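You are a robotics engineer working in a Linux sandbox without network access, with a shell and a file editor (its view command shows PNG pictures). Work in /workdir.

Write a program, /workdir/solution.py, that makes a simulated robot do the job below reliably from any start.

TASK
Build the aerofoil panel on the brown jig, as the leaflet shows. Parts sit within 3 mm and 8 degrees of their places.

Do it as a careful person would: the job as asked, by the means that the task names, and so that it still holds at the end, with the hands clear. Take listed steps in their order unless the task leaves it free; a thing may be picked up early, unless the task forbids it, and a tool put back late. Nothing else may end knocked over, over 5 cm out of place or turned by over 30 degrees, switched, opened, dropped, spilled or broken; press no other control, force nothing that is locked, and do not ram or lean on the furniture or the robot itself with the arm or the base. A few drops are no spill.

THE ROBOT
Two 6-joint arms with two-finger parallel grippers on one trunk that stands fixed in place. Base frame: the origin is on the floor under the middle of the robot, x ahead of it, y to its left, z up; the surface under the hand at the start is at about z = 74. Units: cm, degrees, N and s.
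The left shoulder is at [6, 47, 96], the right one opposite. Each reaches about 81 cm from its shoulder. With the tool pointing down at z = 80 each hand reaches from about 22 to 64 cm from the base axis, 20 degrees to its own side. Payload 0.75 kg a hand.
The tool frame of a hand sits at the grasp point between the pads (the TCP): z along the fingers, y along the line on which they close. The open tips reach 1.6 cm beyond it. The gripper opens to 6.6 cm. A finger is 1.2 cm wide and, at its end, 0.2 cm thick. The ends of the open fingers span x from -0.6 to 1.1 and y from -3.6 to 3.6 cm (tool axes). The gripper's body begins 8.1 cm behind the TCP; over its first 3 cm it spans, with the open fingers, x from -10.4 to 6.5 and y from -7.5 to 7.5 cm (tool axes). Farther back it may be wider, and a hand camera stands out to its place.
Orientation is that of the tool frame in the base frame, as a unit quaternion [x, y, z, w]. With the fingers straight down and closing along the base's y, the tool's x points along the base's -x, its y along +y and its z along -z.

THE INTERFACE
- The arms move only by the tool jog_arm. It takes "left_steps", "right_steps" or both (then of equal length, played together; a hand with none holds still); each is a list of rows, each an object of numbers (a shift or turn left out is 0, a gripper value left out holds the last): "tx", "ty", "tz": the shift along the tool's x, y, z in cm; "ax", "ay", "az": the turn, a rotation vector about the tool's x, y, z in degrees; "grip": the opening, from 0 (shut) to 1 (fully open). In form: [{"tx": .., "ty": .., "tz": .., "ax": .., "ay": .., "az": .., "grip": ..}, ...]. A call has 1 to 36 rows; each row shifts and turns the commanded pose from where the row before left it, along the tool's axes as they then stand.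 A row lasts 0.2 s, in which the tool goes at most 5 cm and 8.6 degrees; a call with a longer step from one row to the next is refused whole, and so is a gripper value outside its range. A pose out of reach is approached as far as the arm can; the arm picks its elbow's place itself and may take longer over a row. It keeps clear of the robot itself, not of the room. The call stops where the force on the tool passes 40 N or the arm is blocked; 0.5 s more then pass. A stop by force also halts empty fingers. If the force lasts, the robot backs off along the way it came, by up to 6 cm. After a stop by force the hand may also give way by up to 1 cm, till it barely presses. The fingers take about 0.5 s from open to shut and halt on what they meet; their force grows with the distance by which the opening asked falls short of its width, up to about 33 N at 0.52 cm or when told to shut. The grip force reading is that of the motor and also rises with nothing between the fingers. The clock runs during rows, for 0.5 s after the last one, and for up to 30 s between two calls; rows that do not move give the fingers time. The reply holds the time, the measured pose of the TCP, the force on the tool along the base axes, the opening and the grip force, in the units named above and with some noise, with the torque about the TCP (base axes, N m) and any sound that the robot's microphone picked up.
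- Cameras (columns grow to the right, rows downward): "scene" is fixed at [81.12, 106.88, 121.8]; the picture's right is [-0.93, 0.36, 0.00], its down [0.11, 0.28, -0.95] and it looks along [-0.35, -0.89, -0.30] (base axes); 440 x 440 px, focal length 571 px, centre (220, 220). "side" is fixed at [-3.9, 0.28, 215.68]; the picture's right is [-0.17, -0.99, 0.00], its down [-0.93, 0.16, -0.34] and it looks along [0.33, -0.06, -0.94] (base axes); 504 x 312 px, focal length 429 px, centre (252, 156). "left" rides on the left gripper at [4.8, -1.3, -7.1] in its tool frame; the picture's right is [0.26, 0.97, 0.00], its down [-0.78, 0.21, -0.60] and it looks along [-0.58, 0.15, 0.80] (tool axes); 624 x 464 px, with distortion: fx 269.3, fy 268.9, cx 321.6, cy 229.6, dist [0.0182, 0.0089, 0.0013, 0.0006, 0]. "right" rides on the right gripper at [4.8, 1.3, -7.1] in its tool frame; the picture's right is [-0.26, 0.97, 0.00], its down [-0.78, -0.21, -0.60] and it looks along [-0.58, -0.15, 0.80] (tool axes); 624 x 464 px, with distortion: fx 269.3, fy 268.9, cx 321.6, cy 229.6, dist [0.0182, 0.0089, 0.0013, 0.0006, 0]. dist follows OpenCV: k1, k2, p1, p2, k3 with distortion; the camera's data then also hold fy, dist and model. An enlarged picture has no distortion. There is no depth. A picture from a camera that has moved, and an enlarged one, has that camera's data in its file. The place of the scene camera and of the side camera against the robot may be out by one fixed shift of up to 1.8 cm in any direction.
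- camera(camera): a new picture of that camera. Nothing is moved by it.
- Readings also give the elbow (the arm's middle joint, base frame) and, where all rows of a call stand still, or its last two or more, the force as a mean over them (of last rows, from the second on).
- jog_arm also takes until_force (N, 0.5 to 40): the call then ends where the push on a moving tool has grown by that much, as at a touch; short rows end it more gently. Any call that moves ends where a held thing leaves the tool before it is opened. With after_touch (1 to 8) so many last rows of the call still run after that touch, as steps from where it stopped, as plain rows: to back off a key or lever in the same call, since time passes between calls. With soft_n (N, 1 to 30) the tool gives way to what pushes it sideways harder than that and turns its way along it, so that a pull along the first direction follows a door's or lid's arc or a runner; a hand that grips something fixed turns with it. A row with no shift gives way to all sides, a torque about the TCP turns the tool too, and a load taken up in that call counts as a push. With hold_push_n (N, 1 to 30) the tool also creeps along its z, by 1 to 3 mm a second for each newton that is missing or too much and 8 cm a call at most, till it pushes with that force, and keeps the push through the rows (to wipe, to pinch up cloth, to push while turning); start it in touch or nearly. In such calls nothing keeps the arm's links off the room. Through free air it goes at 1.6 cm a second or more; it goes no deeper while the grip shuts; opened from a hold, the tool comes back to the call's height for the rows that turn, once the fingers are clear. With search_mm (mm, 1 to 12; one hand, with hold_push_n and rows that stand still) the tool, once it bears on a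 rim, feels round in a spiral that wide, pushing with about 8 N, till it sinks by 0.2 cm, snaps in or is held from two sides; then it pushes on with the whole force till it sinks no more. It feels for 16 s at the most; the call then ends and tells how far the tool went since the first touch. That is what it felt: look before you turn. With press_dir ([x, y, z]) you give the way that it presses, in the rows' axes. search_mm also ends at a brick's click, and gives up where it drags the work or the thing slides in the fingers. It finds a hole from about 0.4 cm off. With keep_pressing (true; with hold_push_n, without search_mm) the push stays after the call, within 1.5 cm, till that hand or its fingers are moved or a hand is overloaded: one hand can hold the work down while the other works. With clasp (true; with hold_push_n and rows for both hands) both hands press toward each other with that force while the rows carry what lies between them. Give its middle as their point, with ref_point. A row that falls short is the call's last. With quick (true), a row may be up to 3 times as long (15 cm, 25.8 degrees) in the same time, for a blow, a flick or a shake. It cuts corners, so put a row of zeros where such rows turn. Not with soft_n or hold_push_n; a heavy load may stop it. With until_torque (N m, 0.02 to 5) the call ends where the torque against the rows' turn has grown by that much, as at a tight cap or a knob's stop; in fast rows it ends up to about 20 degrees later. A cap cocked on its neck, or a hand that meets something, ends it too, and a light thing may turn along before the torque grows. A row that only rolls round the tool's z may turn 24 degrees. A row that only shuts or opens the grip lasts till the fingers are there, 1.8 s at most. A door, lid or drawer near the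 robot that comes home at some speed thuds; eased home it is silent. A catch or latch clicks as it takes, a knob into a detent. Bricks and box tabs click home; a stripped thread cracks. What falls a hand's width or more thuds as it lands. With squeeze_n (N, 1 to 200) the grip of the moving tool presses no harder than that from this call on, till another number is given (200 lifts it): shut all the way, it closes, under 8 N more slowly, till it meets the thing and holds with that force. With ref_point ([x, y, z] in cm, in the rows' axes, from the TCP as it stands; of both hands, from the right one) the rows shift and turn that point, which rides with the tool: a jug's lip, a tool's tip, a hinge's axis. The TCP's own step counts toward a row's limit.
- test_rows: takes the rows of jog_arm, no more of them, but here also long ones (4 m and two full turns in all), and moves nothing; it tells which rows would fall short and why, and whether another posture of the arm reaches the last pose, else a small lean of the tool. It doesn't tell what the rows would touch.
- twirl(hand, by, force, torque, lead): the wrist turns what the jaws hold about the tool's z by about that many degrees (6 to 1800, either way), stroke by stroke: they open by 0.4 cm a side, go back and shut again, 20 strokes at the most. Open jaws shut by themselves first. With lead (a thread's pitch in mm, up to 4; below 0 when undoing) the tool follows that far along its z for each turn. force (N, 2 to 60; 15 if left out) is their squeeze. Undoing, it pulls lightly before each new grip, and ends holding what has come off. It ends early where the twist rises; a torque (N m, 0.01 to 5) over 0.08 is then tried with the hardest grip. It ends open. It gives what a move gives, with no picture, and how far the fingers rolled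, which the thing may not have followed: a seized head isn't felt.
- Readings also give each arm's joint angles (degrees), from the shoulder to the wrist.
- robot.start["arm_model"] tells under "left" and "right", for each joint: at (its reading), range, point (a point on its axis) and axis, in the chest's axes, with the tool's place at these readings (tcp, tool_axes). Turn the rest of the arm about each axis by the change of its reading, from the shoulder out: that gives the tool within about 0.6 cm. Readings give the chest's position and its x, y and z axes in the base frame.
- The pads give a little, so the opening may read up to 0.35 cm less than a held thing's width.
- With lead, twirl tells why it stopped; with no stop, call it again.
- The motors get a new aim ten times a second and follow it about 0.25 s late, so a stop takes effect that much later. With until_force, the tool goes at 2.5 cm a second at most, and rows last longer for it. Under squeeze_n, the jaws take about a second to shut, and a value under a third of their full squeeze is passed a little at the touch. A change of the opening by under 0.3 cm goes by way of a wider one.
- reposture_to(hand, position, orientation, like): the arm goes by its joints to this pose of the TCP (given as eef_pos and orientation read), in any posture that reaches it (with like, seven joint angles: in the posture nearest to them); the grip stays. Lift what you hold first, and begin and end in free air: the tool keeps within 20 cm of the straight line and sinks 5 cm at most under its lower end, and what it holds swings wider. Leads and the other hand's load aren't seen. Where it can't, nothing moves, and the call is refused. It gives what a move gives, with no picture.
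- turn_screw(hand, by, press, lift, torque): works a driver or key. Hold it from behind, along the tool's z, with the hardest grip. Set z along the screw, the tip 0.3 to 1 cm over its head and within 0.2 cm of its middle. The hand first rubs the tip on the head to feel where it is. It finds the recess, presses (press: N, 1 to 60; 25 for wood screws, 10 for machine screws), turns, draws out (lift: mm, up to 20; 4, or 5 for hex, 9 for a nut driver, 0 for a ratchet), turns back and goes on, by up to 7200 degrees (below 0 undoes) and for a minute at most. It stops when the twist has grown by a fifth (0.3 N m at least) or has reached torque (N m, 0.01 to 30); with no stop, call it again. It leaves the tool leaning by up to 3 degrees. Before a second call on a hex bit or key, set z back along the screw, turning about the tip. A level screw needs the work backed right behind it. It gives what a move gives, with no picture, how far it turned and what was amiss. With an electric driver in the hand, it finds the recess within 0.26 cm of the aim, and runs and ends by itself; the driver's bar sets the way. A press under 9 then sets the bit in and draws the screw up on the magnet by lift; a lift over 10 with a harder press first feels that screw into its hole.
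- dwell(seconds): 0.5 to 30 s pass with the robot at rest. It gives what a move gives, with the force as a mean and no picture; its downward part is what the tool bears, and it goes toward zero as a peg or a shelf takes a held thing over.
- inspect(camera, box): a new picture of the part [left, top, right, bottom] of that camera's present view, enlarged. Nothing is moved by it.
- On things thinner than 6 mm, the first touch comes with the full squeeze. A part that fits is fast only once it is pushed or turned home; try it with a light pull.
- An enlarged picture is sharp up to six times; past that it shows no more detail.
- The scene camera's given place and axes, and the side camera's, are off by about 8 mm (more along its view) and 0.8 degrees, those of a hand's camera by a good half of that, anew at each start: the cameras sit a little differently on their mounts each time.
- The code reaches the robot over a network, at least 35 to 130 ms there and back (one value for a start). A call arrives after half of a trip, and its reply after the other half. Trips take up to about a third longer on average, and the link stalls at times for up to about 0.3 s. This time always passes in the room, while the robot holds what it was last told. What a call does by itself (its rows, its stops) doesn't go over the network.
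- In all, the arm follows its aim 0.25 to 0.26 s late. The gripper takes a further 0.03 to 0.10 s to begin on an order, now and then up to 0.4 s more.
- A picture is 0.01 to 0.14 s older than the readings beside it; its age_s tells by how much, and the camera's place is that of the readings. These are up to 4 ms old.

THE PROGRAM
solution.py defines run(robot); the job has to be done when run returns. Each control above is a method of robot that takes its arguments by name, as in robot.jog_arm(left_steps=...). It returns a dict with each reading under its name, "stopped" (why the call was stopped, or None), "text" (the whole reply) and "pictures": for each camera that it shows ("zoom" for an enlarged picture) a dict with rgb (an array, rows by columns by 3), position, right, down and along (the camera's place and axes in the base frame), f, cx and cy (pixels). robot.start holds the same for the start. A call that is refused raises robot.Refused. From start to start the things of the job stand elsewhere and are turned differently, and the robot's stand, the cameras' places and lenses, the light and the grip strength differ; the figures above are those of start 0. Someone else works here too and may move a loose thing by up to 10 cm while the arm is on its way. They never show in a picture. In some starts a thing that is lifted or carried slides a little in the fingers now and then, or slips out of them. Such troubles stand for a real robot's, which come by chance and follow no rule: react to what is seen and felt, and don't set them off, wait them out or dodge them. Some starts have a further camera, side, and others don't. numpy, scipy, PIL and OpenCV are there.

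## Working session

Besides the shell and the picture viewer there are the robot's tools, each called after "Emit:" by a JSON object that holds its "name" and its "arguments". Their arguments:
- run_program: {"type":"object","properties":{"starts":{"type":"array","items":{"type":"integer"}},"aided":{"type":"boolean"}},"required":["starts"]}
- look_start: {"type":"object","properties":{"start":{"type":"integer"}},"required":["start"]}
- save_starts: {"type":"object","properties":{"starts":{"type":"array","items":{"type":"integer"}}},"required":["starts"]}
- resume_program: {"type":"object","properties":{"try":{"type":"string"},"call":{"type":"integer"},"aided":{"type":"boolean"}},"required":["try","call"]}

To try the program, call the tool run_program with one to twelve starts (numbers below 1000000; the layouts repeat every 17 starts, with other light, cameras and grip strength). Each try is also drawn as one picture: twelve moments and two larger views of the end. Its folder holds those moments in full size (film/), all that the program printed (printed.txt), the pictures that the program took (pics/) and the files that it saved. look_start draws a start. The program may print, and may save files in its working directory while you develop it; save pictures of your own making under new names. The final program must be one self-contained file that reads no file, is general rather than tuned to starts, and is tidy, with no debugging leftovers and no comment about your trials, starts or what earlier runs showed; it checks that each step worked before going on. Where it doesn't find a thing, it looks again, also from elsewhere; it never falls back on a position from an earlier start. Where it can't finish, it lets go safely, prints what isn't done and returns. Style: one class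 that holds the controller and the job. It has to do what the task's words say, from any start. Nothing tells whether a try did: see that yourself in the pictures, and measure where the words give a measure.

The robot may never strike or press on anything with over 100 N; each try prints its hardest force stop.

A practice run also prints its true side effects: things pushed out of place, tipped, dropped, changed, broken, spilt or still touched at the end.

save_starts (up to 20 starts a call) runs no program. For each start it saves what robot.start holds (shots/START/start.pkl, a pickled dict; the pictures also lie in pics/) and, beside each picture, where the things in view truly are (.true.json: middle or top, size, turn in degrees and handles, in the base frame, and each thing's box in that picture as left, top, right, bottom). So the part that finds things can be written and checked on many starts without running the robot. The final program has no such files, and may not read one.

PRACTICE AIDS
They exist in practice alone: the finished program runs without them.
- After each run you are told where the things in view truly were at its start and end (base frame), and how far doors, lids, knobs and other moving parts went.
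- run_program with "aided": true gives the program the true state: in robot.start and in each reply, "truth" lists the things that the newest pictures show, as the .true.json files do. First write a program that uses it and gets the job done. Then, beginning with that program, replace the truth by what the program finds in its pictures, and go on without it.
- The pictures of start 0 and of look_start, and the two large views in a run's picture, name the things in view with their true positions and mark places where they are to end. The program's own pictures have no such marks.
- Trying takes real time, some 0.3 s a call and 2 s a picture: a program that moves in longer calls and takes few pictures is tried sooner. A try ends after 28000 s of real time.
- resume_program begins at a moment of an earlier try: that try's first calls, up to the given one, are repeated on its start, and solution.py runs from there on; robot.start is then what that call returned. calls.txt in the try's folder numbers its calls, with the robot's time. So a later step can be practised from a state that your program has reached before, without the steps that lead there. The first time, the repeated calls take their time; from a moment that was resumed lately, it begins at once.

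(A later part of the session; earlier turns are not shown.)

```bash
cd /workdir; cat src/c_arm.py src/d_shapes.py src/e_core.py
```

```text
# ---------------------------------------------------------------- the arms

class Arm:
    """The geometry of one arm (waist, shoulder, elbow, forearm roll, wrist pitch, tool roll) and what is known of it."""

    USED = [0, 1, 3, 4, 5, 6]

    def __init__(self, name, start):
        model = start["arm_model"][name]
        at, point, axis = (np.array(model[key])[self.USED] for key in ("at", "point", "axis"))
        self.name, self.side = name, np.sign(point[1, 1])
        self.signs = np.array([np.sign(axis[0, 2]), 1, 1] * 2)[[0, 1, 2, 3, 4, 0]]
        self.limits = np.sort(np.array(model["range"])[self.USED] * self.signs[:, None], axis=1)
        self.shoulder = point[1] + start["chest position"]
        self.upper = carry(inv(spin("z", at[0] * self.signs[0]) @ spin("y", at[1])), point[2] - point[1]) * [1, 0, 1]
        self.forearm = np.linalg.norm(point[4] - point[2])
        self.hand = np.linalg.norm(model["tcp"] - point[4])
        self.errors = np.zeros(15)      # of the joints' zeros, the hand's seat and the shoulder's place
        self.trim = np.eye(4)           # what the last picture added to these, valid near where it was taken
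        self.held = None
        self.update(start)
        self.aim = self.q.copy()
        self.mount = inv(self.forward(self.q)) @ View(start["pictures"][name]).camera

    def elbow(self, q):
        return shift(*self.shoulder) @ spin("z", q[..., 0]) @ spin("y", q[..., 1]) @ shift(*self.upper)

    def forward(self, q):
        """The tool's pose as the motors read it."""
        wrist = self.elbow(q) @ spin("y", q[..., 2]) @ shift(z=self.forearm)
        return wrist @ spin("z", q[..., 3]) @ spin("y", q[..., 4]) @ spin("z", q[..., 5]) @ shift(z=self.hand)

    def inverse(self, T):
        """Joint angles for poses, elbow up and wrist bent down; not a number where they are out of reach."""
        x, y, z = np.moveaxis(T[..., :3, 3] - self.hand * T[..., :3, 2] - self.shoulder, -1, 0)
        upper, crank = np.linalg.norm(self.upper), np.arctan2(self.upper[0], self.upper[2])
        cosine = (x * x + y * y + z * z - upper ** 2 - self.forearm ** 2) / (2 * upper * self.forearm)
        bend = np.arccos(np.where(abs(cosine) < 1, cosine, np.nan))
        slope = np.arctan2(np.hypot(x, y), z) - np.arctan2(self.forearm * np.sin(bend), upper + self.forearm * np.cos(bend))
        q = np.degrees([np.arctan2(y, x), slope - crank, bend + crank])
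        R = inv(spin("z", q[0]) @ spin("y", q[1] + q[2])) @ T
        wrist = np.degrees([np.arctan2(R[..., 1, 2], R[..., 0, 2]), np.arccos(np.clip(R[..., 2, 2], -1, 1)),
                            np.arctan2(R[..., 2, 1], -R[..., 2, 0])])
        return np.moveaxis(np.concatenate([q, wrist]), 0, -1)

    def update(self, reply):
        """Takes the readings, each of them rounded, together to find the joint angles."""
        read = {key[len(self.name) + 1:]: np.array(value) for key, value in reply.items() if key.startswith(self.name + "_")}
        q = read["joint angles"][self.USED] * self.signs + np.r_[np.zeros((1, 6)), np.eye(6) * 0.1]
        tool = pose(read["eef_pos"], Rotation.from_quat(read["orientation"]).as_matrix())
        misses = np.c_[log6(inv(tool) @ self.forward(q)) / np.repeat([0.012, 0.04], 3),
                       (self.elbow(q)[:, :3, 3] - read["elbow"]) / 0.012, (q - q[0]) / 0.035]
        self.q = q[0] - 0.1 * np.linalg.lstsq((misses[1:] - misses[0]).T, misses[0], rcond=None)[0]
        self.width, self.force = float(read["grip_width"]), read["force"]

    def calibrated(self, q, errors):
        return pose(errors[..., 12:]) @ self.forward(q + errors[..., :6]) @ exp6(errors[..., 6:12])

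    def tool(self, q=None):
        """Where the fingers truly are at these joint readings."""
        return self.trim @ self.calibrated(self.q if q is None else q, self.errors)

    def joints(self, tool):
        """The joint readings at which the fingers truly are at this pose."""
        return self.inverse(pose(-self.errors[12:]) @ inv(self.trim) @ tool @ inv(exp6(self.errors[6:12]))) - self.errors[:6]

    def room(self, q):
        """By how many degrees a posture stays inside the joints' ranges, short of a straight elbow or wrist."""
        low, high = self.limits[:, 0].copy(), self.limits[:, 1].copy()
        low[2:5], high[3] = (28, -115, 10), 115
        return np.nan_to_num(np.minimum(q - low, high - q).min(-1), nan=-99.0)


# ---------------------------------------------------------------- the things (x along the chord, y along the span)

TABLE = 74.0
BOARD = 1.85                                  # the jig's thickness; its origin is the middle of its top
STATIONS = np.array([-16.2, -11.5, -6.9, -2.3, 2.3, 6.9, 11.5, 16.2])
TABS = (-5.4, 5.2)


def fingers(width):
    """The ends of the two fingers in the tool's frame; the picture shows only their outline."""
    shape = Shape()
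    for s in (-1, 1):
        shape.loft(rectangle((-0.26, 0.74), (s * width / 2, s * (width / 2 + 0.18)), 1.62),
                   rectangle((-1.73, 1.58), (s * (width / 2 + 0.41), s * (width / 2 + 1.97)), -2.5), rims=(True, False))
    shape.sharp[:] = False
    return shape


def finger_screens(width):
    shape = Shape()
    for s in (-1, 1):
        shape.loft(rectangle((-0.3, 0.8), (s * (width / 2 - 0.05), s * (width / 2 + 0.24)), 1.68),
                   rectangle((-3.7, 2.8), (s * (width / 2 + 0.7), s * (width / 2 + 3.9)), -7.0), solid=False)
    return shape.triangles


def jig():
    shape = Shape().box(span(0, 9.47), span(0, 18.96), (-BOARD, 0), True, caps=(False, False))
    for y in STATIONS:
        half = 0.34 if abs(y) > 16 else 0.24
        for x in TABS:
            shape.loft(rectangle(span(x, 0.75), span(y, half), -0.19), rectangle(span(x, 0.84), span(y, half + 0.09), 0),
                       caps=(False, False), rims=("foot", True), hollow=True, seams=False)
    shape.prism([(-8.5, 0), (-7.53, 0), (-8.11, 0.38), (-8.58, 0.38)], span(0, 16.5))
    for x in (-2.2, 1.8):
        shape.box(span(x, 0.15), span(0, 1.2), (0, 0.46), True)
    for end in (-1, 1):
        for s in (-1, 1):
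            shape.loft(rectangle((-3.28 + s * 0.425, -3.28 + s), (end * 16.68, end * 18.3), 0),
                       rectangle((-3.28 + s * 0.6, -3.28 + s), (end * 16.68, end * 18.3), 0.71), rims=("foot", True))
        shape.loft(rectangle(span(-3.28, 0.44), (end * 17.65, end * 18.4), 0),
                   rectangle(span(-3.28, 0.44), (end * 17.8, end * 18.4), 0.71), rims=("foot", True))
    return shape


class Thing:
    def __init__(self, kind, shape, place):
        self.kind, self.shape, self.place = kind, shape, place


class Failed(Exception):
    """A step did not work."""


class PanelBuilder:
    def __init__(self, robot):
        self.robot = robot
        self.right, self.left = self.arms = Arm("right", robot.start), Arm("left", robot.start)
        self.jig = Thing("jig", jig(), None)
        self.things = []
        per_arm = [2.0] * 6 + [0.12] * 3 + [0.4] * 3 + [0.1] * 3
        self.covariance = np.diag(np.array(per_arm * 2 + [5.0, 5.0, 5.0]) ** 2)

    # ------------------------------------------------------------ calls

    def call(self, name, **arguments):
        reply = getattr(self.robot, name)(**arguments)
        for arm in self.arms:
            arm.update(reply)
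        return reply

    def drive(self, arm, aims, rest=0, width=None, **options):
        """Leads an arm's aim through joint postures, a row for each, and rests for some rows."""
        tools = arm.forward(np.r_[[arm.aim], np.reshape(aims, (-1, 6)), np.zeros((0, 6))])
        steps = np.r_[log6(inv(tools[:-1]) @ tools[1:]) if len(aims) else np.zeros((0, 6)), np.zeros((rest, 6))]
        rows = [dict(zip(("tx", "ty", "tz", "ax", "ay", "az"), map(float, step))) for step in steps]
        if width is not None:
            rows[0]["grip"] = float(np.clip(width / 6.6, 0, 1))
        for first in range(0, len(rows), 36):
            reply = self.call("jog_arm", **{arm.name + "_steps": rows[first:first + 36]}, **options)
            if reply["stopped"]:
                arm.aim = arm.q + self.sag(arm, arm.q)
                raise Failed(f"the {arm.name} arm was stopped: {reply['stopped']}")
        if len(aims):
            arm.aim = np.array(aims[-1])
        return reply

    def sag(self, arm, q):
        return np.array([0, -0.6, 0, 0, 0, 0.0])

    @staticmethod
    def spaced(arm, corners, step=3.0, turn=6.0):
        """Postures along straight lines in the joints, close enough together to be rows."""
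        path = []
        for a, b in zip(corners[:-1], corners[1:]):
            tools = arm.forward(np.linspace(a, b, 11))
            distance, angle = apart(tools[:-1], tools[1:])
            count = int(np.ceil(max(10 * distance.max() / step, 10 * angle.max() / turn, abs(b - a).max() / 8, 1e-3)))
            path.extend(np.linspace(a, b, count + 1)[1:])

    def move(self, arm, goal, rest=2, **options):
        q = arm.joints(goal)
        if arm.room(q) < -3:
            raise Failed(f"out of reach {q}")
        self.drive(arm, self.spaced(arm, [arm.aim, q + self.sag(arm, q)]), rest, **options)

    def grip(self, arm, width):
        self.drive(arm, [], 1, width)

    # ------------------------------------------------------------ looking

    def look(self, arm, box=None):
        if box is None:
            picture = self.robot.camera(camera=arm.name)["pictures"][arm.name]
        else:
            picture = self.robot.inspect(camera=arm.name, box=[int(b) for b in box])["pictures"]["zoom"]
        view = View(picture)
        view.arm, view.q, view.given = arm, arm.q.copy(), view.camera
        view.camera = arm.tool() @ arm.mount
        view.fingers = carry(inv(arm.mount), finger_screens(arm.width))
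        view.zoom = view.f / arm.lens.f
        return view

    def screens(self, view, but=None):
        return np.concatenate([view.fingers] + [carry(inv(view.camera) @ thing.place, thing.shape.triangles)
                                                for thing in self.things if thing is not but])

    def seat_camera(self, arm, view):
        """Finds the camera's true place on the hand from the outline of the open fingers."""
        shape, expected, nothing = fingers(arm.width), inv(arm.mount), np.zeros((0, 3, 3))
        across = np.arange(-1.4, 1.41, 0.07)
        places = expected @ shift(*grid(across, across, np.arange(-1.6, 1.61, 0.2)))
        start = places[view.scores(*view.edges(shape, expected, nothing, 6), places, 2).argmax()]
        place, _, share, _ = view.fit(shape, expected, doubt(0.5, 0.3), nothing, (5, 3, 2), start)
        if share > 0.6:
            arm.mount = inv(place)
        return share > 0.6

    def calibrate(self, view, start=None):
        """Finds the jig in a picture and learns from it how the arm differs from its readings."""
        arm, first = view.arm, 15 * self.arms.index(view.arm)
        nudges = np.r_[np.zeros((1, 18)), np.eye(18) * 0.01]
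        cameras = arm.calibrated(view.q, arm.errors + nudges[:, :15]) @ arm.mount
        places = inv(cameras) @ self.jig.place @ shift(nudges[:, 15], nudges[:, 16]) @ spin("z", nudges[:, 17])
        expected, J = places[0], np.zeros((6, 33))
        J[:, np.r_[first:first + 15, 30:33]] = log6(inv(expected) @ places[1:]).T / 0.01
        A = adjoint(inv(expected))
        spread = J @ self.covariance @ J.T + A @ doubt(0.04, 0.08) @ A.T
        place, left_over, share, count = view.fit(self.jig.shape, expected, spread, self.screens(view, self.jig), (5, 3, 2), start)
        view.share = share, count, log6(inv(place @ inv(expected)))
        if share < 0.45 or count < 40:
            return False
        gain = self.covariance @ J.T @ np.linalg.inv(spread)
        change = gain @ log6(inv(expected) @ place)
        self.covariance = self.covariance - gain @ (spread - left_over) @ gain.T
        for k, each in enumerate(self.arms):
            each.errors = each.errors + change[15 * k:15 * k + 15]
        self.jig.place = self.jig.place @ shift(*change[30:32]) @ spin("z", change[32])
        view.camera = self.jig.place @ inv(place)
        arm.trim = view.camera @ inv(arm.calibrated(view.q, arm.errors) @ arm.mount)
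        return True

    def from_above(self, view, z, x=(20, 85), y=(-70, 50), step=0.1):
        """The picture laid out on a level plane: colours, which cells the camera sees, and their places."""
        cells = np.stack(np.meshgrid(np.arange(*x, step), np.arange(*y, step), [z], indexing="ij"), -1)[:, :, 0]
        seen = carry(inv(view.camera), cells)
        pixels = view.pixel(seen)
        free = view.valid.copy()
        for triangle in view.pixel(view.fingers):
            cv2.fillConvexPoly(free, np.clip(triangle, -3000, 3000).astype(np.int32), 0)
        return np.log(view.sample(view.tone, pixels)), (view.sample(free, pixels) > 0) & view.inside(pixels) & (seen[..., 2] > 2), cells

    def find_jig(self, view):
        """The brown board's rough place in the room, and the jig's place in the camera's frame if its slots show."""
        colour, seen, cells = self.from_above(view, TABLE + BOARD)
        red, green, blue = np.moveaxis(colour - colour.mean(2, keepdims=True), 2, 0)
        brown = (seen & (red - blue > 0.35) & (red - green < 0.5) & (red - green > 0.05)).astype(np.uint8)
        brown = cv2.morphologyEx(brown, cv2.MORPH_CLOSE, np.ones((9, 9), np.uint8))
        brown = cv2.morphologyEx(brown, cv2.MORPH_OPEN, np.ones((35, 35), np.uint8))
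        outlines = cv2.findContours(brown, cv2.RETR_EXTERNAL, cv2.CHAIN_APPROX_SIMPLE)[0]
        if not outlines:
            return None, None
        outline = max(outlines, key=cv2.contourArea)
        corners = cells[0, 0, :2] + 0.1 * cv2.boxPoints(cv2.minAreaRect(outline))[:, ::-1]
        short = min(corners[1] - corners[0], corners[2] - corners[1], key=np.linalg.norm)
        rough = shift(*corners.mean(0), TABLE + BOARD) @ spin("z", wrap(2 * np.degrees(np.arctan2(short[1], short[0]))) / 2)
        board = cv2.erode(cv2.fillConvexPoly(0 * brown, cv2.convexHull(outline), 1), np.ones((15, 15), np.uint8))
        dark = cv2.morphologyEx(colour[..., 0], cv2.MORPH_BLACKHAT, np.ones((15, 15), np.uint8)) > 0.35
        _, _, stats, middles = cv2.connectedComponentsWithStats((dark & seen).astype(np.uint8) & board)
        spots = np.array([(*(cells[0, 0, :2] + 0.1 * middle[::-1]), TABLE + BOARD)
                          for middle, stat in zip(middles[1:], stats[1:]) if 25 < stat[4] < 200]).reshape(-1, 3)
        slots = np.array([(x, y, 0) for x in TABS for y in STATIONS])
        if len(spots) < 10 or cv2.contourArea(outline) < 55000:
            return rough, None
        nearest = np.linalg.norm(carry(rough, slots)[:, None] - spots, axis=2).argmin(1)
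        flat = (view.project(spots[nearest]) - view.centre) / view.f
        agree = cv2.findHomography(slots[:, :2], flat, cv2.RANSAC, 2.5 / view.f)[1].ravel() > 0
        if agree.sum() < 10:
            return rough, None
        guess = inv(view.camera) @ rough
        _, turn, move = cv2.solvePnP(slots[agree], flat[agree], np.eye(3), None, cv2.Rodrigues(guess[:3, :3])[0],
                                     guess[:3, 3:].copy(), True)
        return rough, pose(move.ravel(), cv2.Rodrigues(turn)[0])

    def viewpoint(self, arm, target, yaw, distance, lean=0, toward=None):
        """A pose, as upright as the arm's reach allows, from which the camera sees a point past the fingers."""
        if toward is None:
            toward = np.degrees(np.arctan2(*(target - arm.shoulder)[1::-1]))
        ahead = arm.mount[:3, 3] * [1, 0, 1] + distance * unit([-0.22, 0, 1])
        poses = pose(target) @ leaning(yaw, np.arange(lean, 56, 5), toward) @ pose(-ahead)
        good = np.nonzero(arm.room(arm.joints(poses)) > 4)[0]
        return poses[good[0]] if len(good) else None

    def get_bearings(self):
        """Finds the jig and calibrates both arms on it."""
        for arm in self.arms:
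            arm.lens = View(self.robot.start["pictures"][arm.name])
            self.seat_camera(arm, arm.lens)
        guesses = [self.find_jig(self.look(arm))[0] for arm in self.arms]
        middle = np.mean([guess[:3, 3] for guess in guesses if guess is not None], 0)
        for arm in self.arms:
            self.move(self.left if arm is self.right else self.right, shift(34, -36 * arm.side, 104) @ pointing())
            for _ in range(4):
                self.move(arm, self.viewpoint(arm, middle, 0, 38))
                view = self.look(arm)
                rough, start = self.find_jig(view)
                if start is not None:
                    self.jig.place = rough if self.jig.place is None else self.jig.place
                    if self.calibrate(view, start):
                        break
                middle = rough[:3, 3]
            else:
                raise Failed("jig")
            if self.jig not in self.things:
                self.things.append(self.jig)
            for y, yaw, distance, lean, toward in ((6, 0, 26, 0, None), (12, 0, 18, 0, None), (8, 0, 20, 25, 0), (8, 40, 20, 0, None),
                                                   (4, 80, 20, 25, 90), (4, 130, 20, 20, None), (8, 180, 18, 35, 0), (2, 180, 15, 40, 0)):
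                toward = None if toward is None else -arm.side * toward
                goal = self.viewpoint(arm, carry(self.jig.place, (0, y * arm.side, 0)), -arm.side * yaw, distance, lean, toward)
                if goal is not None:
                    arm.trim = np.eye(4)
                    self.move(arm, goal)
                    self.calibrate(self.look(arm))
```

```bash
cd /workdir; cat src/y_debug.py src/x1.py src/x2.py dev/lib.py; ls dev runs
```

```text
import pickle, time, os, sys, traceback
from PIL import Image
np.set_printoptions(precision=2, suppress=True, linewidth=200)


def overlay(view, items, screens=None, scale=1):
    im = cv2.resize(np.clip(view.rgb, 0, 255).astype(np.uint8), None, fx=scale, fy=scale, interpolation=cv2.INTER_CUBIC)
    for k, (shape, place) in enumerate(items):
        scr = np.concatenate([view.fingers] + [carry(T, s.triangles) for s, T in items if T is not place]) if screens is None else screens
        P, _ = view.edges(shape, place, scr, 2.5 / scale)
        for u in (view.pixel(carry(place, P)) + .5) * scale - .5:
            im[int(round(u[1])), int(round(u[0]))] = [(0, 255, 0), (255, 0, 255), (0, 255, 255), (255, 255, 0)][k % 4]
    return im


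class Recorder:
    def __init__(self, robot):
        self.robot, self.start, self.n, self.pictures = robot, robot.start, 0, []
    def __getattr__(self, name):
        if name.startswith('__') or name == 'robot':
        f = getattr(self.robot, name)
        if not callable(f) or isinstance(f, type):
            return f
        def g(**k):
            self.n += 1
            self.last = f(**k)
            return self.last
        return g


class Exp(PanelBuilder):
    log = []
    shots = {}
    def drive(self, arm, aims, rest=0, width=None, **o):
        q0, a0 = arm.q.copy(), arm.aim.copy()
        r = super().drive(arm, aims, rest, width, **o)
        self.log.append(dict(arm=arm.name, tag=getattr(self, 'tag', ''), q0=q0, a0=a0, q=arm.q.copy(), aim=arm.aim.copy(), force=arm.force, t=r['time'], n=len(aims), rest=rest))
        return r
    def calibrate(self, view, start=None):
        ok = super().calibrate(view, start)
        if 0: print('cal', view.arm.name, ok, view.share, view.arm.errors, log6(self.jig.place)[[0, 1, 5]], log6(inv(view.arm.forward(view.q)) @ view.given)[:3])
        Image.fromarray(overlay(view, [(self.jig.shape, inv(view.camera) @ self.jig.place)])).save(f'c{self.robot.n:03d}.png')
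        return ok
    def shot(self, arm, name, P=None, half=None):
        box = None
        if P is not None:
            u, v = arm.lens.pixel(carry(inv(arm.tool() @ arm.mount), P))
            u = np.clip(u, half, 624 - half); v = np.clip(v, half * .74, 464 - half * .74)
            box = [u - half, v - half * .74, u + half, v + half * .74]
        view = self.look(arm, box)
        pic = list(self.robot.last['pictures'].values())[0]
        self.shots[name] = dict(pic=pic, camera=view.camera, fingers=view.fingers, zoom=view.zoom, tools={a.name: a.tool() for a in self.arms}, widths={a.name: a.width for a in self.arms}, arm=arm.name, jig=self.jig.place)
        Image.fromarray(pic['rgb']).save(name + '.png')
        return view


BAND = np.array([.33, .7, .33, .12, .12, .12])


class Exp2(Exp):
    def drive(self, arm, aims, rest=0, width=None, **o):
        q0, path = arm.q.copy(), np.r_[[arm.aim], np.reshape(aims, (-1, 6))]
        r = super().drive(arm, aims, rest, width, **o)
        s = getattr(arm, 'slack', np.zeros(6))
        for d in np.diff(path, axis=0):
            s = np.clip(s + d, -BAND, BAND)
        arm.slack = s
        return r

    def sag(self, arm, q):
        return np.array([0, -0.65, 0.4, 0, -.35, 0.0])

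    def error(self, arm, goal):
        T = arm.forward(arm.q)
        return np.r_[goal[:3, 3] - T[:3, 3], log6(goal @ inv(T))[3:]]

    def settle(self, arm, goal, mode):
        hist = []
        for k in range(14):
            e = self.error(arm, goal); hist.append(e)
            if np.hypot(*e[:2]) < .04 and np.linalg.norm(e[3:]) < .3 and abs(e[2]) < .25:
                break
            T = arm.forward(arm.q + np.r_[np.zeros((1, 6)), np.eye(6) * .01])
            J = np.c_[T[1:, :3, 3] - T[0, :3, 3], log6(T[1:] @ inv(T[0]))[:, 3:]].T / .01
            w = np.array([1 / .03, 1 / .03, 1 / .15, 1 / .2, 1 / .2, 1 / .2])
            if mode == 'A':
                dq = np.linalg.solve(J, e)
                take = np.where(abs(dq) > .04, np.sign(dq) * BAND - arm.slack, 0)
                self.drive(arm, [arm.aim + .9 * dq + .85 * take])
            elif mode == 'B':
                # enumerate which joints to move; cost for reversals
                best = None
                for m in range(1, 64):
                    use = np.array([(m >> j) & 1 for j in range(6)], bool)
                    if use[3:].any() and not use[3:].all():
                        continue
                    dq = np.zeros(6); dq[use] = np.linalg.lstsq(J[:, use] * w[:, None], e * w, rcond=None)[0]
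                    take = np.where(use, np.sign(dq) * BAND - arm.slack, 0)
                    cost = (((J @ dq - e) * w) ** 2).sum() + ((J * w[:, None]) ** 2).sum(0) @ ((.15 * take) ** 2 + (.15 * dq) ** 2 + use * np.array([0, 0, 0, .12, .12, .12]) ** 2)
                    if best is None or cost < best[0]:
                        best = cost, dq, take
                self.drive(arm, [arm.aim + .9 * best[1] + .85 * best[2]])
            elif mode == 'C':
                if np.linalg.norm(e[3:]) > .35:
                    dq = np.linalg.solve(J, e)
                    take = np.where(abs(dq) > .04, np.sign(dq) * BAND - arm.slack, 0)
                    self.drive(arm, [arm.aim + .9 * dq + .85 * take])
                else:
                    self.drive(arm, [arm.inverse(pose(e[:3] * [1, 1, .5]) @ arm.forward(arm.aim))])
        return hist


def run(robot):
    B = Exp2(Recorder(robot)); R, L = B.arms
    out = []
    try:
        B.move(L, shift(34, 36, 104) @ pointing())
        rng = np.random.default_rng(0)
        B.move(R, shift(46, -18, 92) @ leaning(90, 20, 30))
        for base in (shift(54, -8, 84) @ leaning(180, 35, 0), shift(57, -8, 84) @ leaning(90, 28, 90) @ shift(0, 0, 0) if 0 else shift(52, -10, 84) @ leaning(90, 25, 90)):
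            for mode in 'ABC':
                for k in range(7):
                    goal = exp6(rng.normal(size=6) * [.8, .8, .3, 0, 0, 0]) @ base @ exp6(rng.normal(size=6) * [0, 0, 0, 1, 1, 1])
                    B.move(R, shift(z=3) @ goal, 0)
                    q = R.joints(goal); B.drive(R, np.linspace(R.aim, q + B.sag(R, q) + [0, .65, 0, 0, 0, 0], 4)[1:])
                    h = B.settle(R, goal, mode)
                    d = []
                    for i in range(4):
                        B.drive(R, [R.inverse(shift(z=-.25) @ R.forward(R.aim))]); d.append(B.error(R, goal))
                    out.append((mode, h, d))
    except Exception:
        traceback.print_exc(file=sys.stdout)
    pickle.dump((B.log, out), open('log.pkl', 'wb'))
import pickle,time,sys
exec(''.join(open(f'/workdir/src/{n}.py').read() for n in('a_geom','b_view','c_arm','d_shapes','e_core','y_debug')))
dev:
a1.py
a10.py
a11.py
a12.py
a13.py
a2.py
a3.py
a4.py
a5.py
a6.py
a7.py
a8.py
a9.py
b1.py
b2.py
b3.py
b4.py
b5.py
b6.py
b7.py
e1.py
e2.py
e3.py
e4.py
exp_base.py
lib.py
off.py
ofit.py
old
p0_geom.py
p1_arm.py

runs:
002_start0
003_start0
004_start0
005_start0
006_start0
007_start0
008_start0
009_start0
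010_start0
011_start0
012_start0
013_start0
```

View /workdir/start0/pics/000_scene.png

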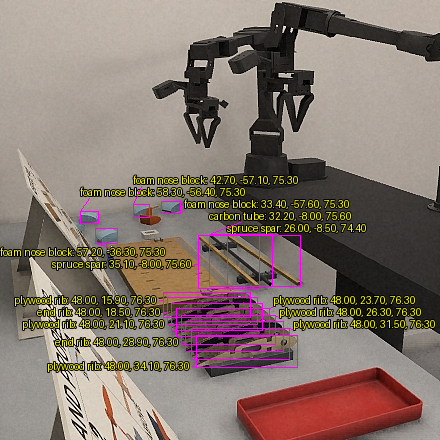

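View /workdir/start0/pics/000_right.png

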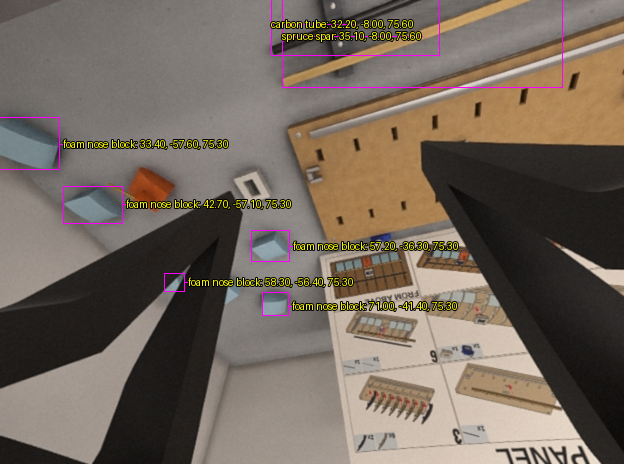

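View /workdir/start0/pics/000_left.png

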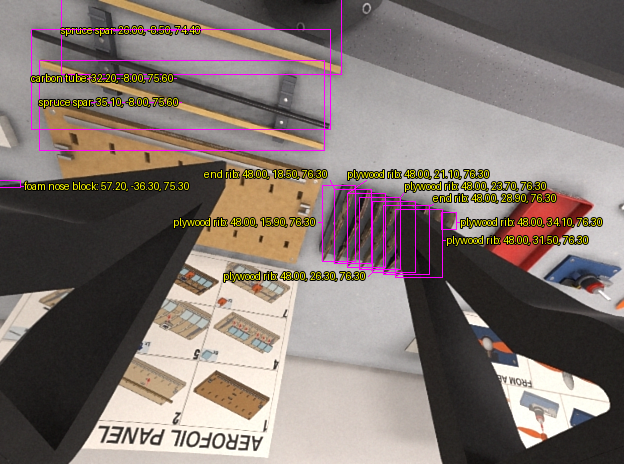

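```bash
cd /workdir; for r in runs/*; do echo $r $(ls $r/pics 2>/dev/null | wc -l) $(ls $r | grep -v -E 'pics|film|calls|printed' | head -30 | tr '\n' ' '); done; ls tmp | head -100; cat shots/0/pics/*right.true.json | head -c 2500
```

```text
runs/002_start0 20 a1_zoom.png a2_zoom.png a_zoom.png b_zoom.png c_zoom.png e_right.png solution.py
runs/003_start0 10 e_right.png solution.py
runs/004_start0 22 e1_right.png e2_right.png p1_zoom.png p2_zoom.png p5_zoom.png p8_zoom.png p9_zoom.png solution.py
runs/005_start0 22 p3_zoom.png p4_zoom.png p6_zoom.png p7_zoom.png p8b_zoom.png p9_zoom.png p9b_zoom.png solution.py
runs/006_start0 54 l00.png l01.png l02.png l03.png l04.png l05.png l06.png l07.png log.pkl r00.png r01.png r02.png r03.png r04.png r05.png r06.png r07.png r08.png r09.png r10.png r11.png r12.png r13.png r14.png solution.py
runs/007_start0 50 a0.png a1.png a2.png b0.png b1.png c0.png c1.png c2.png d0.png d1.png d2.png e0.png e1.png f0.png f1.png g0.png g1.png h0.png h1.png i0.png i1.png log.pkl solution.py
runs/008_start0 44 lf0.png lf100.png lf25.png lf50.png lf75.png log.pkl lz0.png lz100.png rf0.png rf100.png rf25.png rf50.png rf75.png rz0.png rz100.png s0.png s1.png s2.png s3.png solution.py
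runs/009_start0 8 log.pkl solution.py
runs/010_start0 10 log.pkl solution.py
runs/011_start0 48 c009.png c011.png c013.png c015.png c017.png c019.png c021.png c023.png c025.png c028.png c030.png c032.png c034.png c036.png c038.png c040.png c042.png c044.png log.pkl solution.py
runs/012_start0 48 c009.png c011.png c013.png c015.png c017.png c019.png c021.png c023.png c025.png c028.png c030.png c032.png c034.png c036.png c038.png c040.png c042.png c044.png log.pkl solution.py
runs/013_start0 8 log.pkl solution.py
j006.pkl
j006b.pkl
m.png
m2.png
m3.png
o_l04.png
o_r01.png
o_r07.png
p006.pkl
{"time_s": 0.0, "things": [{"name": "plywood rib", "centre": [48.0, 34.1, 76.3], "size": [0.4, 17.0, 3.7], "yaw": -90.0, "tilt": 0, "foot_top_z": [74.5, 78.2]}, {"name": "plywood rib", "centre": [48.0, 31.5, 76.3], "size": [0.4, 17.0, 3.7], "yaw": -90.0, "tilt": 0, "foot_top_z": [74.5, 78.2]}, {"name": "end rib", "centre": [48.0, 28.9, 76.3], "size": [0.6, 17.0, 3.7], "yaw": -90.0, "tilt": 0, "foot_top_z": [74.5, 78.2]}, {"name": "plywood rib", "centre": [48.0, 26.3, 76.3], "size": [0.4, 17.0, 3.7], "yaw": -90.0, "tilt": 0, "foot_top_z": [74.5, 78.2]}, {"name": "plywood rib", "centre": [48.0, 23.7, 76.3], "size": [0.4, 17.0, 3.7], "yaw": -90.0, "tilt": 0, "foot_top_z": [74.5, 78.2]}, {"name": "plywood rib", "centre": [48.0, 21.1, 76.3], "size": [0.4, 17.0, 3.7], "yaw": -90.0, "tilt": 0, "foot_top_z": [74.5, 78.2]}, {"name": "end rib", "centre": [48.0, 18.5, 76.3], "size": [0.6, 17.0, 3.7], "yaw": -90.0, "tilt": 0, "foot_top_z": [74.5, 78.2]}, {"name": "plywood rib", "centre": [48.0, 15.9, 76.3], "size": [0.4, 17.0, 3.7], "yaw": -90.0, "tilt": 0, "foot_top_z": [74.5, 78.2]}, {"name": "spruce spar", "centre": [26.0, -8.5, 74.4], "size": [35.2, 0.8, 0.8], "yaw": -88.0, "tilt": 90, "foot_top_z":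 [74.0, 74.8]}, {"name": "spruce spar", "centre": [35.1, -8.0, 75.6], "size": [35.2, 0.8, 0.8], "yaw": -90.0, "tilt": 0, "foot_top_z": [75.2, 76.0], "box": [282, -12, 562, 87]}, {"name": "carbon tube", "centre": [32.2, -8.0, 75.6], "size": [35.2, 0.8, 0.8], "yaw": -90.0, "tilt": 11, "foot_top_z": [75.1, 76.1], "box": [271, -7, 439, 55]}, {"name": "foam nose block", "centre": [58.3, -56.4, 75.3], "size": [4.1, 4.5, 2.6], "yaw": -106.0, "tilt": 0, "foot_top_z": [74.0, 76.6], "box": [164, 273, 184, 291]}, {"name": "foam nose block", "centre": [71.0, -41.4, 75.3], "size": [4.1, 4.5, 2.6], "yaw": 154.0, "tilt": 0, "foot_top_z": [74.0, 76.6], "box": [262, 292, 288, 315]}, {"name": "foam nose block", "centre": [33.4, -57.6, 75.3], "size": [4.1, 4.5, 2.6], "yaw": 123.0, "tilt": 0, "foot_top_z": [74.0, 76.6], "box": [-8, 117, 59, 169]}, {"name": "foam nose block", "centre": [57.2, -36.3, 75.3], "size": [4.1, 4.5, 2.6], "yaw": 99.0, "tilt": 0, "foot_top_z": [74.0, 76.6], "box": [251, 230, 289, 261]}, {"name": "foam nose block", "centre": [42.7, -57.1, 75.3], "size": [4.1, 4.5, 2.6], "yaw": 92.0, "tilt": 0, "foot_top_z": [74.0, 76.6], "box": [63, 186, 122, 223]}]}
```

```bash
cd /workdir; cat mont.py; python mont.py tmp/m.png 3 0.9 runs/005_start0/p3_zoom.png runs/005_start0/p4_zoom.png runs/005_start0/p6_zoom.png runs/005_start0/p7_zoom.png runs/005_start0/p8b_zoom.png runs/005_start0/p9b_zoom.png;  python mont.py tmp/m2.png 3 0.9 runs/007_start0/{a1,b1,c1,d1,e1,f1,g1,h1,i1}.png
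```

```text
import sys
from PIL import Image, ImageDraw
def mont(files,out,cols=2,scale=1.0,label=True):
    ims=[Image.open(f).convert('RGB') for f in files]
    if scale!=1: ims=[i.resize((int(i.width*scale),int(i.height*scale)),Image.LANCZOS) for i in ims]
    w=max(i.width for i in ims);h=max(i.height for i in ims)
    rows=(len(ims)+cols-1)//cols
    M=Image.new('RGB',(w*cols,h*rows))
    for k,i in enumerate(ims):
        M.paste(i,((k%cols)*w,(k//cols)*h))
        if label: ImageDraw.Draw(M).text(((k%cols)*w+3,(k//cols)*h+3),files[k][-40:],fill=(255,255,0))
    M.save(out)
if __name__=='__main__':
    mont(sys.argv[4:],sys.argv[1],int(sys.argv[2]),float(sys.argv[3]))
```

View /workdir/tmp/m.png

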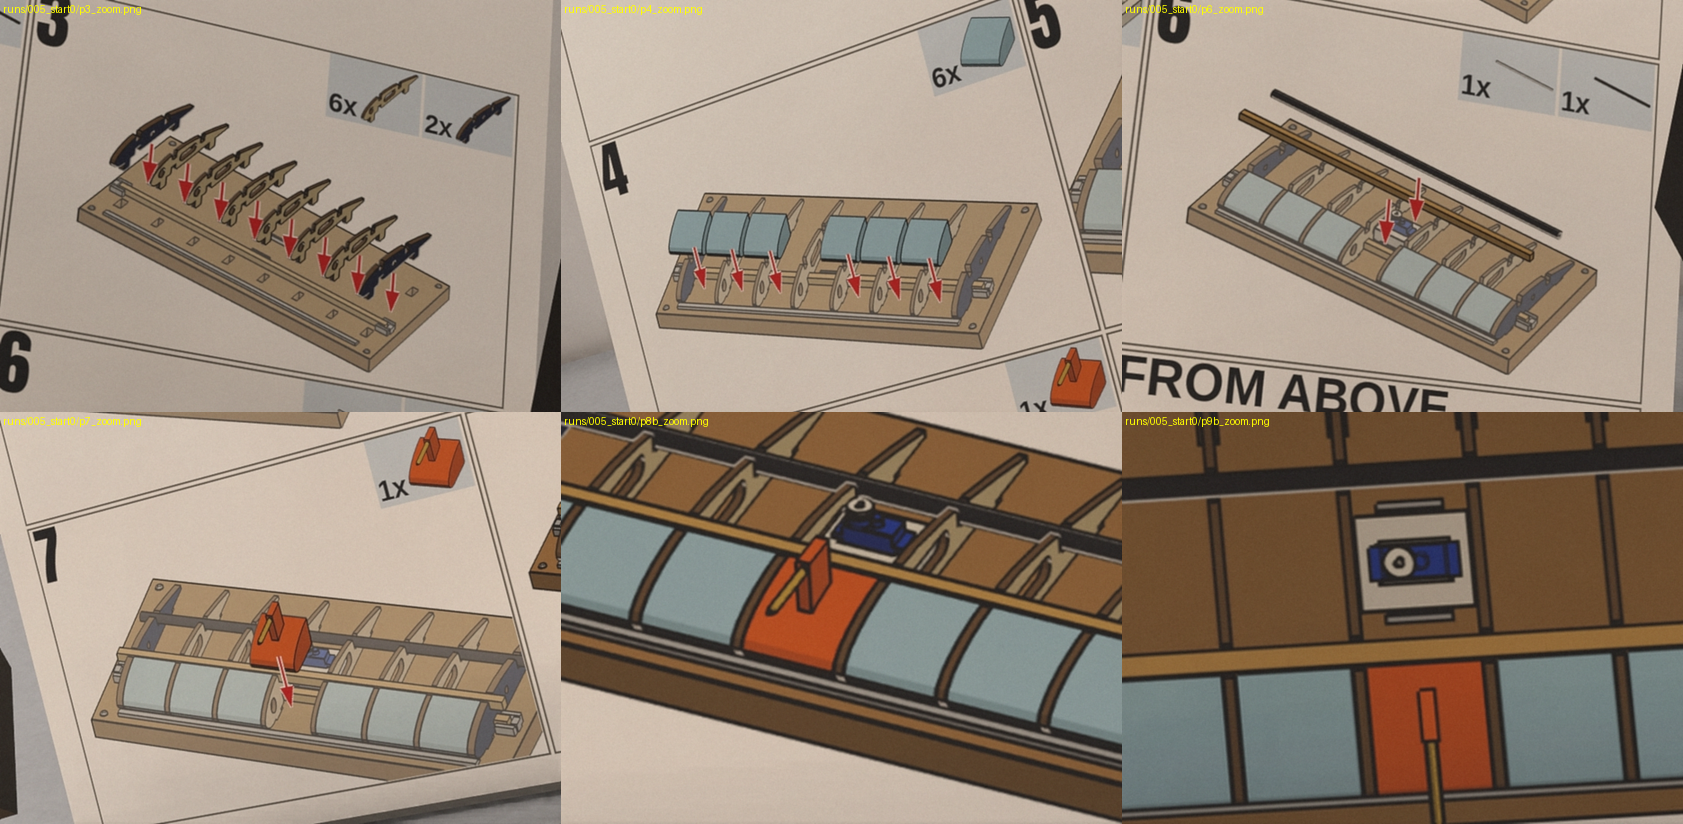

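View /workdir/tmp/m2.png

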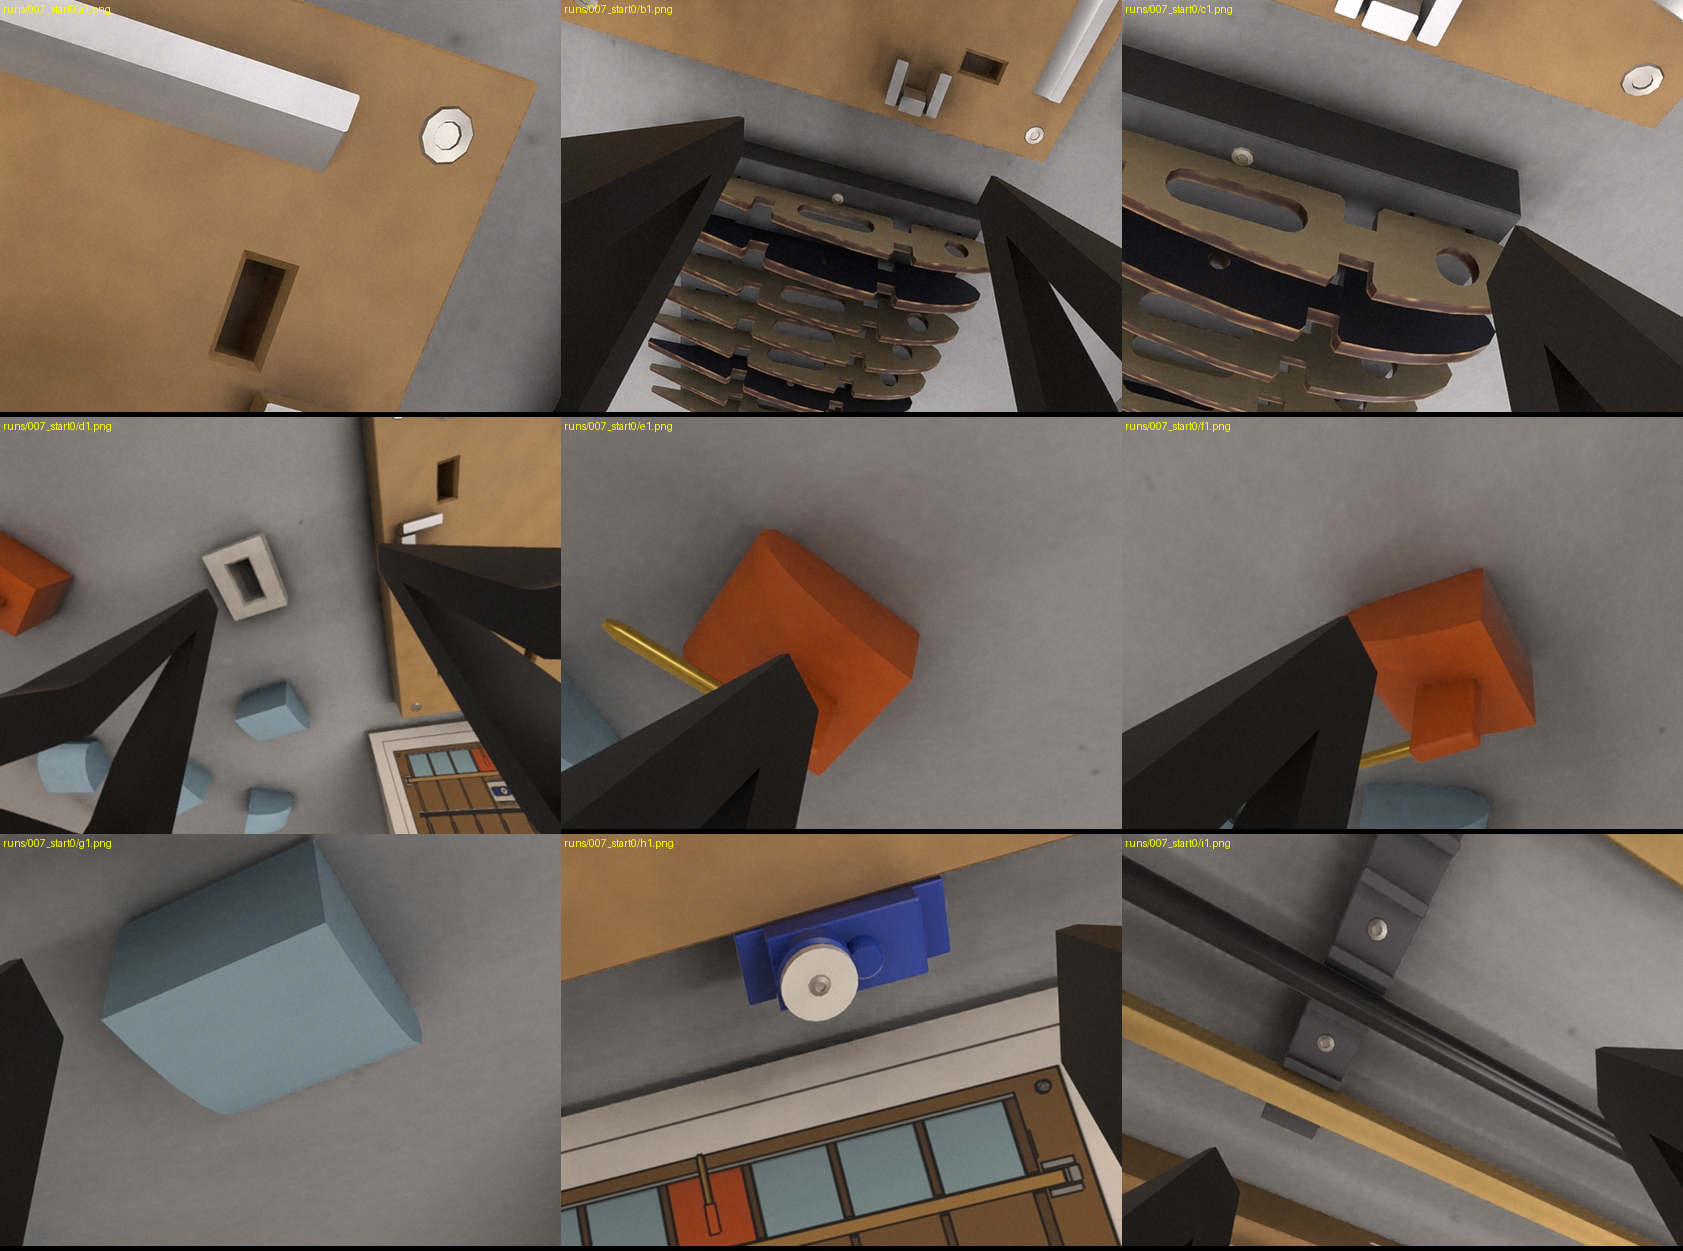

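```bash
cd /workdir; ls shots/*/pics/*side.png | wc -l; python mont.py tmp/m.png 3 1.1 $(ls shots/*/pics/*side.png | head -12); cat dev/ofit.py | head -120
```

```text
17
# offline: bundle adjustment of shapes and cameras on edges
import pickle,sys
from p0_geom import *
from PIL import Image
np.set_printoptions(precision=3,suppress=True,linewidth=200)
def pics(run): return [e for e in pickle.load(open(f'/workdir/runs/{run}/log.pkl','rb')) if e['kind']=='pic']
def tool_read(e,h=None):
    h=h or e['cam']; return pose(e['rep'][h+'_eef_pos'],Rotation.from_quat(e['rep'][h+'_orientation']).as_matrix())
def mask_fingers(v):
    d=(cv2.GaussianBlur(v.rgb,(0,0),1).max(2)<62).astype(np.uint8)
    k=max(3,int(v.f/269*11))
    d=cv2.morphologyEx(d,cv2.MORPH_OPEN,np.ones((k,k),np.uint8))
    n,lab,st,_=cv2.connectedComponentsWithStats(d)
    m=np.isin(lab,[i for i in range(1,n) if st[i,4]>4000]).astype(np.uint8)
    v.valid&=1-cv2.dilate(m,np.ones((k+2,k+2),np.uint8))
def draw(v,items,name=None,scale=2,step=0.1,screens=None):
    im=cv2.resize(np.clip(v.rgb,0,255).astype(np.uint8),None,fx=scale,fy=scale,interpolation=cv2.INTER_CUBIC)
    if screens is None: screens=np.concatenate([carry(T,s.triangles) for s,T in items])
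    for k,(s,T) in enumerate(items):
        P,N,_=seen_edges(v,s,T,screens,step)
        for u in (v.pixel(carry(T,P))+.5)*scale-.5: im[int(round(u[1])),int(round(u[0]))]=[(0,255,0),(255,0,255),(0,255,255),(255,255,0)][k%4]
    if name: Image.fromarray(im).save(name)
    return im
def pair_points(S0,S1,idx,t): return S1.edges[idx,0]+t[:,None]*(S1.edges[idx,1]-S1.edges[idx,0])
def bundle(make,par,free,views,Ts,reaches=(5,3,2,2),step=.25,move=True,minS=.05,extra=None,verbose=True):
    """Ts: shape pose in each camera"""
    par=dict(par);Ts=list(Ts)
    for reach in reaches:
        S=make(par);obs=[]
        allP,allI=S.points(step); e=S.edges[allI]; allT=np.linalg.norm(allP-e[:,0],axis=1)/np.maximum(np.linalg.norm(e[:,1]-e[:,0],axis=1),1e-9)
        D=[]
        for k in free:
            q=dict(par);q[k]+=1e-4;D.append((pair_points(S,make(q),allI,allT)-allP)/1e-4)
        D=np.array(D).reshape(len(free),len(allP),3)
        for k,(v,T) in enumerate(zip(views,Ts)):
            scr=carry(T,S.triangles)
            if extra: scr=np.concatenate([scr,extra[k]])
            P,N,sel=seen_edges(v,S,T,scr,step)
            if not len(P): obs.append(None);continue
            C=carry(T,P);uv=v.pixel(C);z=max(1,(v.f/269)**.7)
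            o,s=v.steps_across(uv,N,reach*z)
            g=np.c_[N,-(N*C[:,:2]).sum(1)/C[:,2]]*(v.f/C[:,2:])@T[:3,:3]
            obs.append((o/z,s,np.c_[g,np.cross(P,g)]/z,np.einsum('knd,nd->nk',D[:,sel],g)/z))
        nv=len(views);x=np.zeros(6*nv+len(free))
        for it in range(12):
            sig=max(.35,reach*.6*.75**it);H=np.eye(len(x))*1e-2;b=np.zeros(len(x));st=[]
            if not move: H[:6*nv,:6*nv]+=np.eye(6*nv)*1e12
            for k,ob in enumerate(obs):
                if ob is None: st.append((0,0,0));continue
                o,s,J,K=ob;ii=np.r_[6*k:6*k+6,6*nv:len(x)];A=np.c_[J,K]
                r=o-(A@x[ii])[:,None];w=np.minimum(s/.15,1)*(s>minS)*np.exp(-.5*(r/sig)**2/2);j=w.argmax(1);a=np.arange(len(j));r=r[a,j];w=w[a,j]
                H[np.ix_(ii,ii)]+=A.T@(A*w[:,None]);b[ii]+=A.T@(w*r);st.append((len(r),(w>.2).mean(),np.sqrt((w*r*r).sum()/max(w.sum(),1e-9))))
            x+=np.linalg.solve(H,b)
        Ts=[T@exp6(x[6*k:6*k+6]) for k,T in enumerate(Ts)]
        for i,k in enumerate(free): par[k]+=x[6*nv+i]
    sd=np.sqrt(np.diag(np.linalg.inv(H)))[6*nv:]*.3
    if verbose:
        print(' '.join(f'{k}={par[k]:.3f}({s:.3f})' for k,s in zip(free,sd)))
        print(' '.join(f'[{n} {a:.2f} {r:.2f}]' for n,a,r in st))
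    return par,Ts
def bundle2(make,par,free,views,Ts,group,reaches=(5,3,2,2),step=.25,minS=.05,extra=None,prior=None,verbose=True,keys=None,sel_fn=None):
    """make(par,key); Ts per group; prior: (T0s, sigma6)"""
    par=dict(par);Ts=list(Ts);nv=len(Ts);keys=keys or [None]*len(views)
    for reach in reaches:
        obs=[];cache={}
        for k,v in enumerate(views):
            T=Ts[group[k]]
            if keys[k] not in cache:
                S=make(par,keys[k]);allP,allI=S.points(step); e=S.edges[allI]; allT=np.linalg.norm(allP-e[:,0],axis=1)/np.maximum(np.linalg.norm(e[:,1]-e[:,0],axis=1),1e-9)
                D=[]
                for f in free:
                    q=dict(par);q[f]+=1e-4;D.append((pair_points(S,make(q,keys[k]),allI,allT)-allP)/1e-4)
                cache[keys[k]]=S,np.array(D).reshape(len(free),len(allP),3)
            S,D=cache[keys[k]]
            scr=carry(T,S.triangles)
            if extra: scr=np.concatenate([scr,extra(k,T)])
            P,N,sel=seen_edges(v,S,T,scr,step)
            if not len(P): obs.append(None);continue
            C=carry(T,P);uv=v.pixel(C);z=max(1,(v.f/269)**.7)
            o,s=v.steps_across(uv,N,reach*z)
            g=np.c_[N,-(N*C[:,:2]).sum(1)/C[:,2]]*(v.f/C[:,2:])@T[:3,:3]
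            obs.append((o/z,s,np.c_[g,np.cross(P,g)]/z,np.einsum('knd,nd->nk',D[:,sel],g)/z))
        x=np.zeros(6*nv+len(free))
        for it in range(12):
            sig=max(.35,reach*.6*.75**it);H=np.eye(len(x))*1e-1;b=np.zeros(len(x));st=[]
            if prior:
                for g in range(nv):
                    w=(.3/np.array(prior[1]))**2;ii=np.arange(6*g,6*g+6);H[ii,ii]+=w;b[ii]+=w*(log6(inv(Ts[g])@prior[0][g])-x[ii])
            for k,ob in enumerate(obs):
                if ob is None: st.append((0,0,0));continue
                o,s,J,K=ob;ii=np.r_[6*group[k]:6*group[k]+6,6*nv:len(x)];A=np.c_[J,K]
                r=o-(A@x[ii])[:,None];w=np.minimum(s/.15,1)*(s>minS)*np.exp(-.5*(r/sig)**2/2);j=w.argmax(1);a=np.arange(len(j));r=r[a,j];w=w[a,j]
                H[np.ix_(ii,ii)]+=A.T@(A*w[:,None]);b[ii]+=A.T@(w*r);st.append((len(r),(w>.2).mean(),np.sqrt((w*r*r).sum()/max(w.sum(),1e-9))))
            x+=np.linalg.solve(H,b)
        Ts=[T@exp6(x[6*k:6*k+6]) for k,T in enumerate(Ts)]
        for i,k in enumerate(free): par[k]+=x[6*nv+i]
    sd=np.sqrt(np.diag(np.linalg.inv(H)))[6*nv:]*.3
    if verbose:
        print(' '.join(f'{k}={par[k]:.3f}'+(f'({s:.2f})' if s>.01 else '') for k,s in zip(free,sd)))
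        print(' '.join(f'[{n} {a:.2f} {r:.2f}]' for n,a,r in st[:24]))
    return par,Ts
def nominal_mount(h):
    s=1 if h=='right' else -1
    al=unit([-.577,-.153*s,.802]);ri=unit([-.2563*s,.9666,0]);dn=unit(np.cross(al,ri));ri=np.cross(dn,al)
    return pose([4.81,1.28*s,-7.07],np.c_[ri,dn,al])
```

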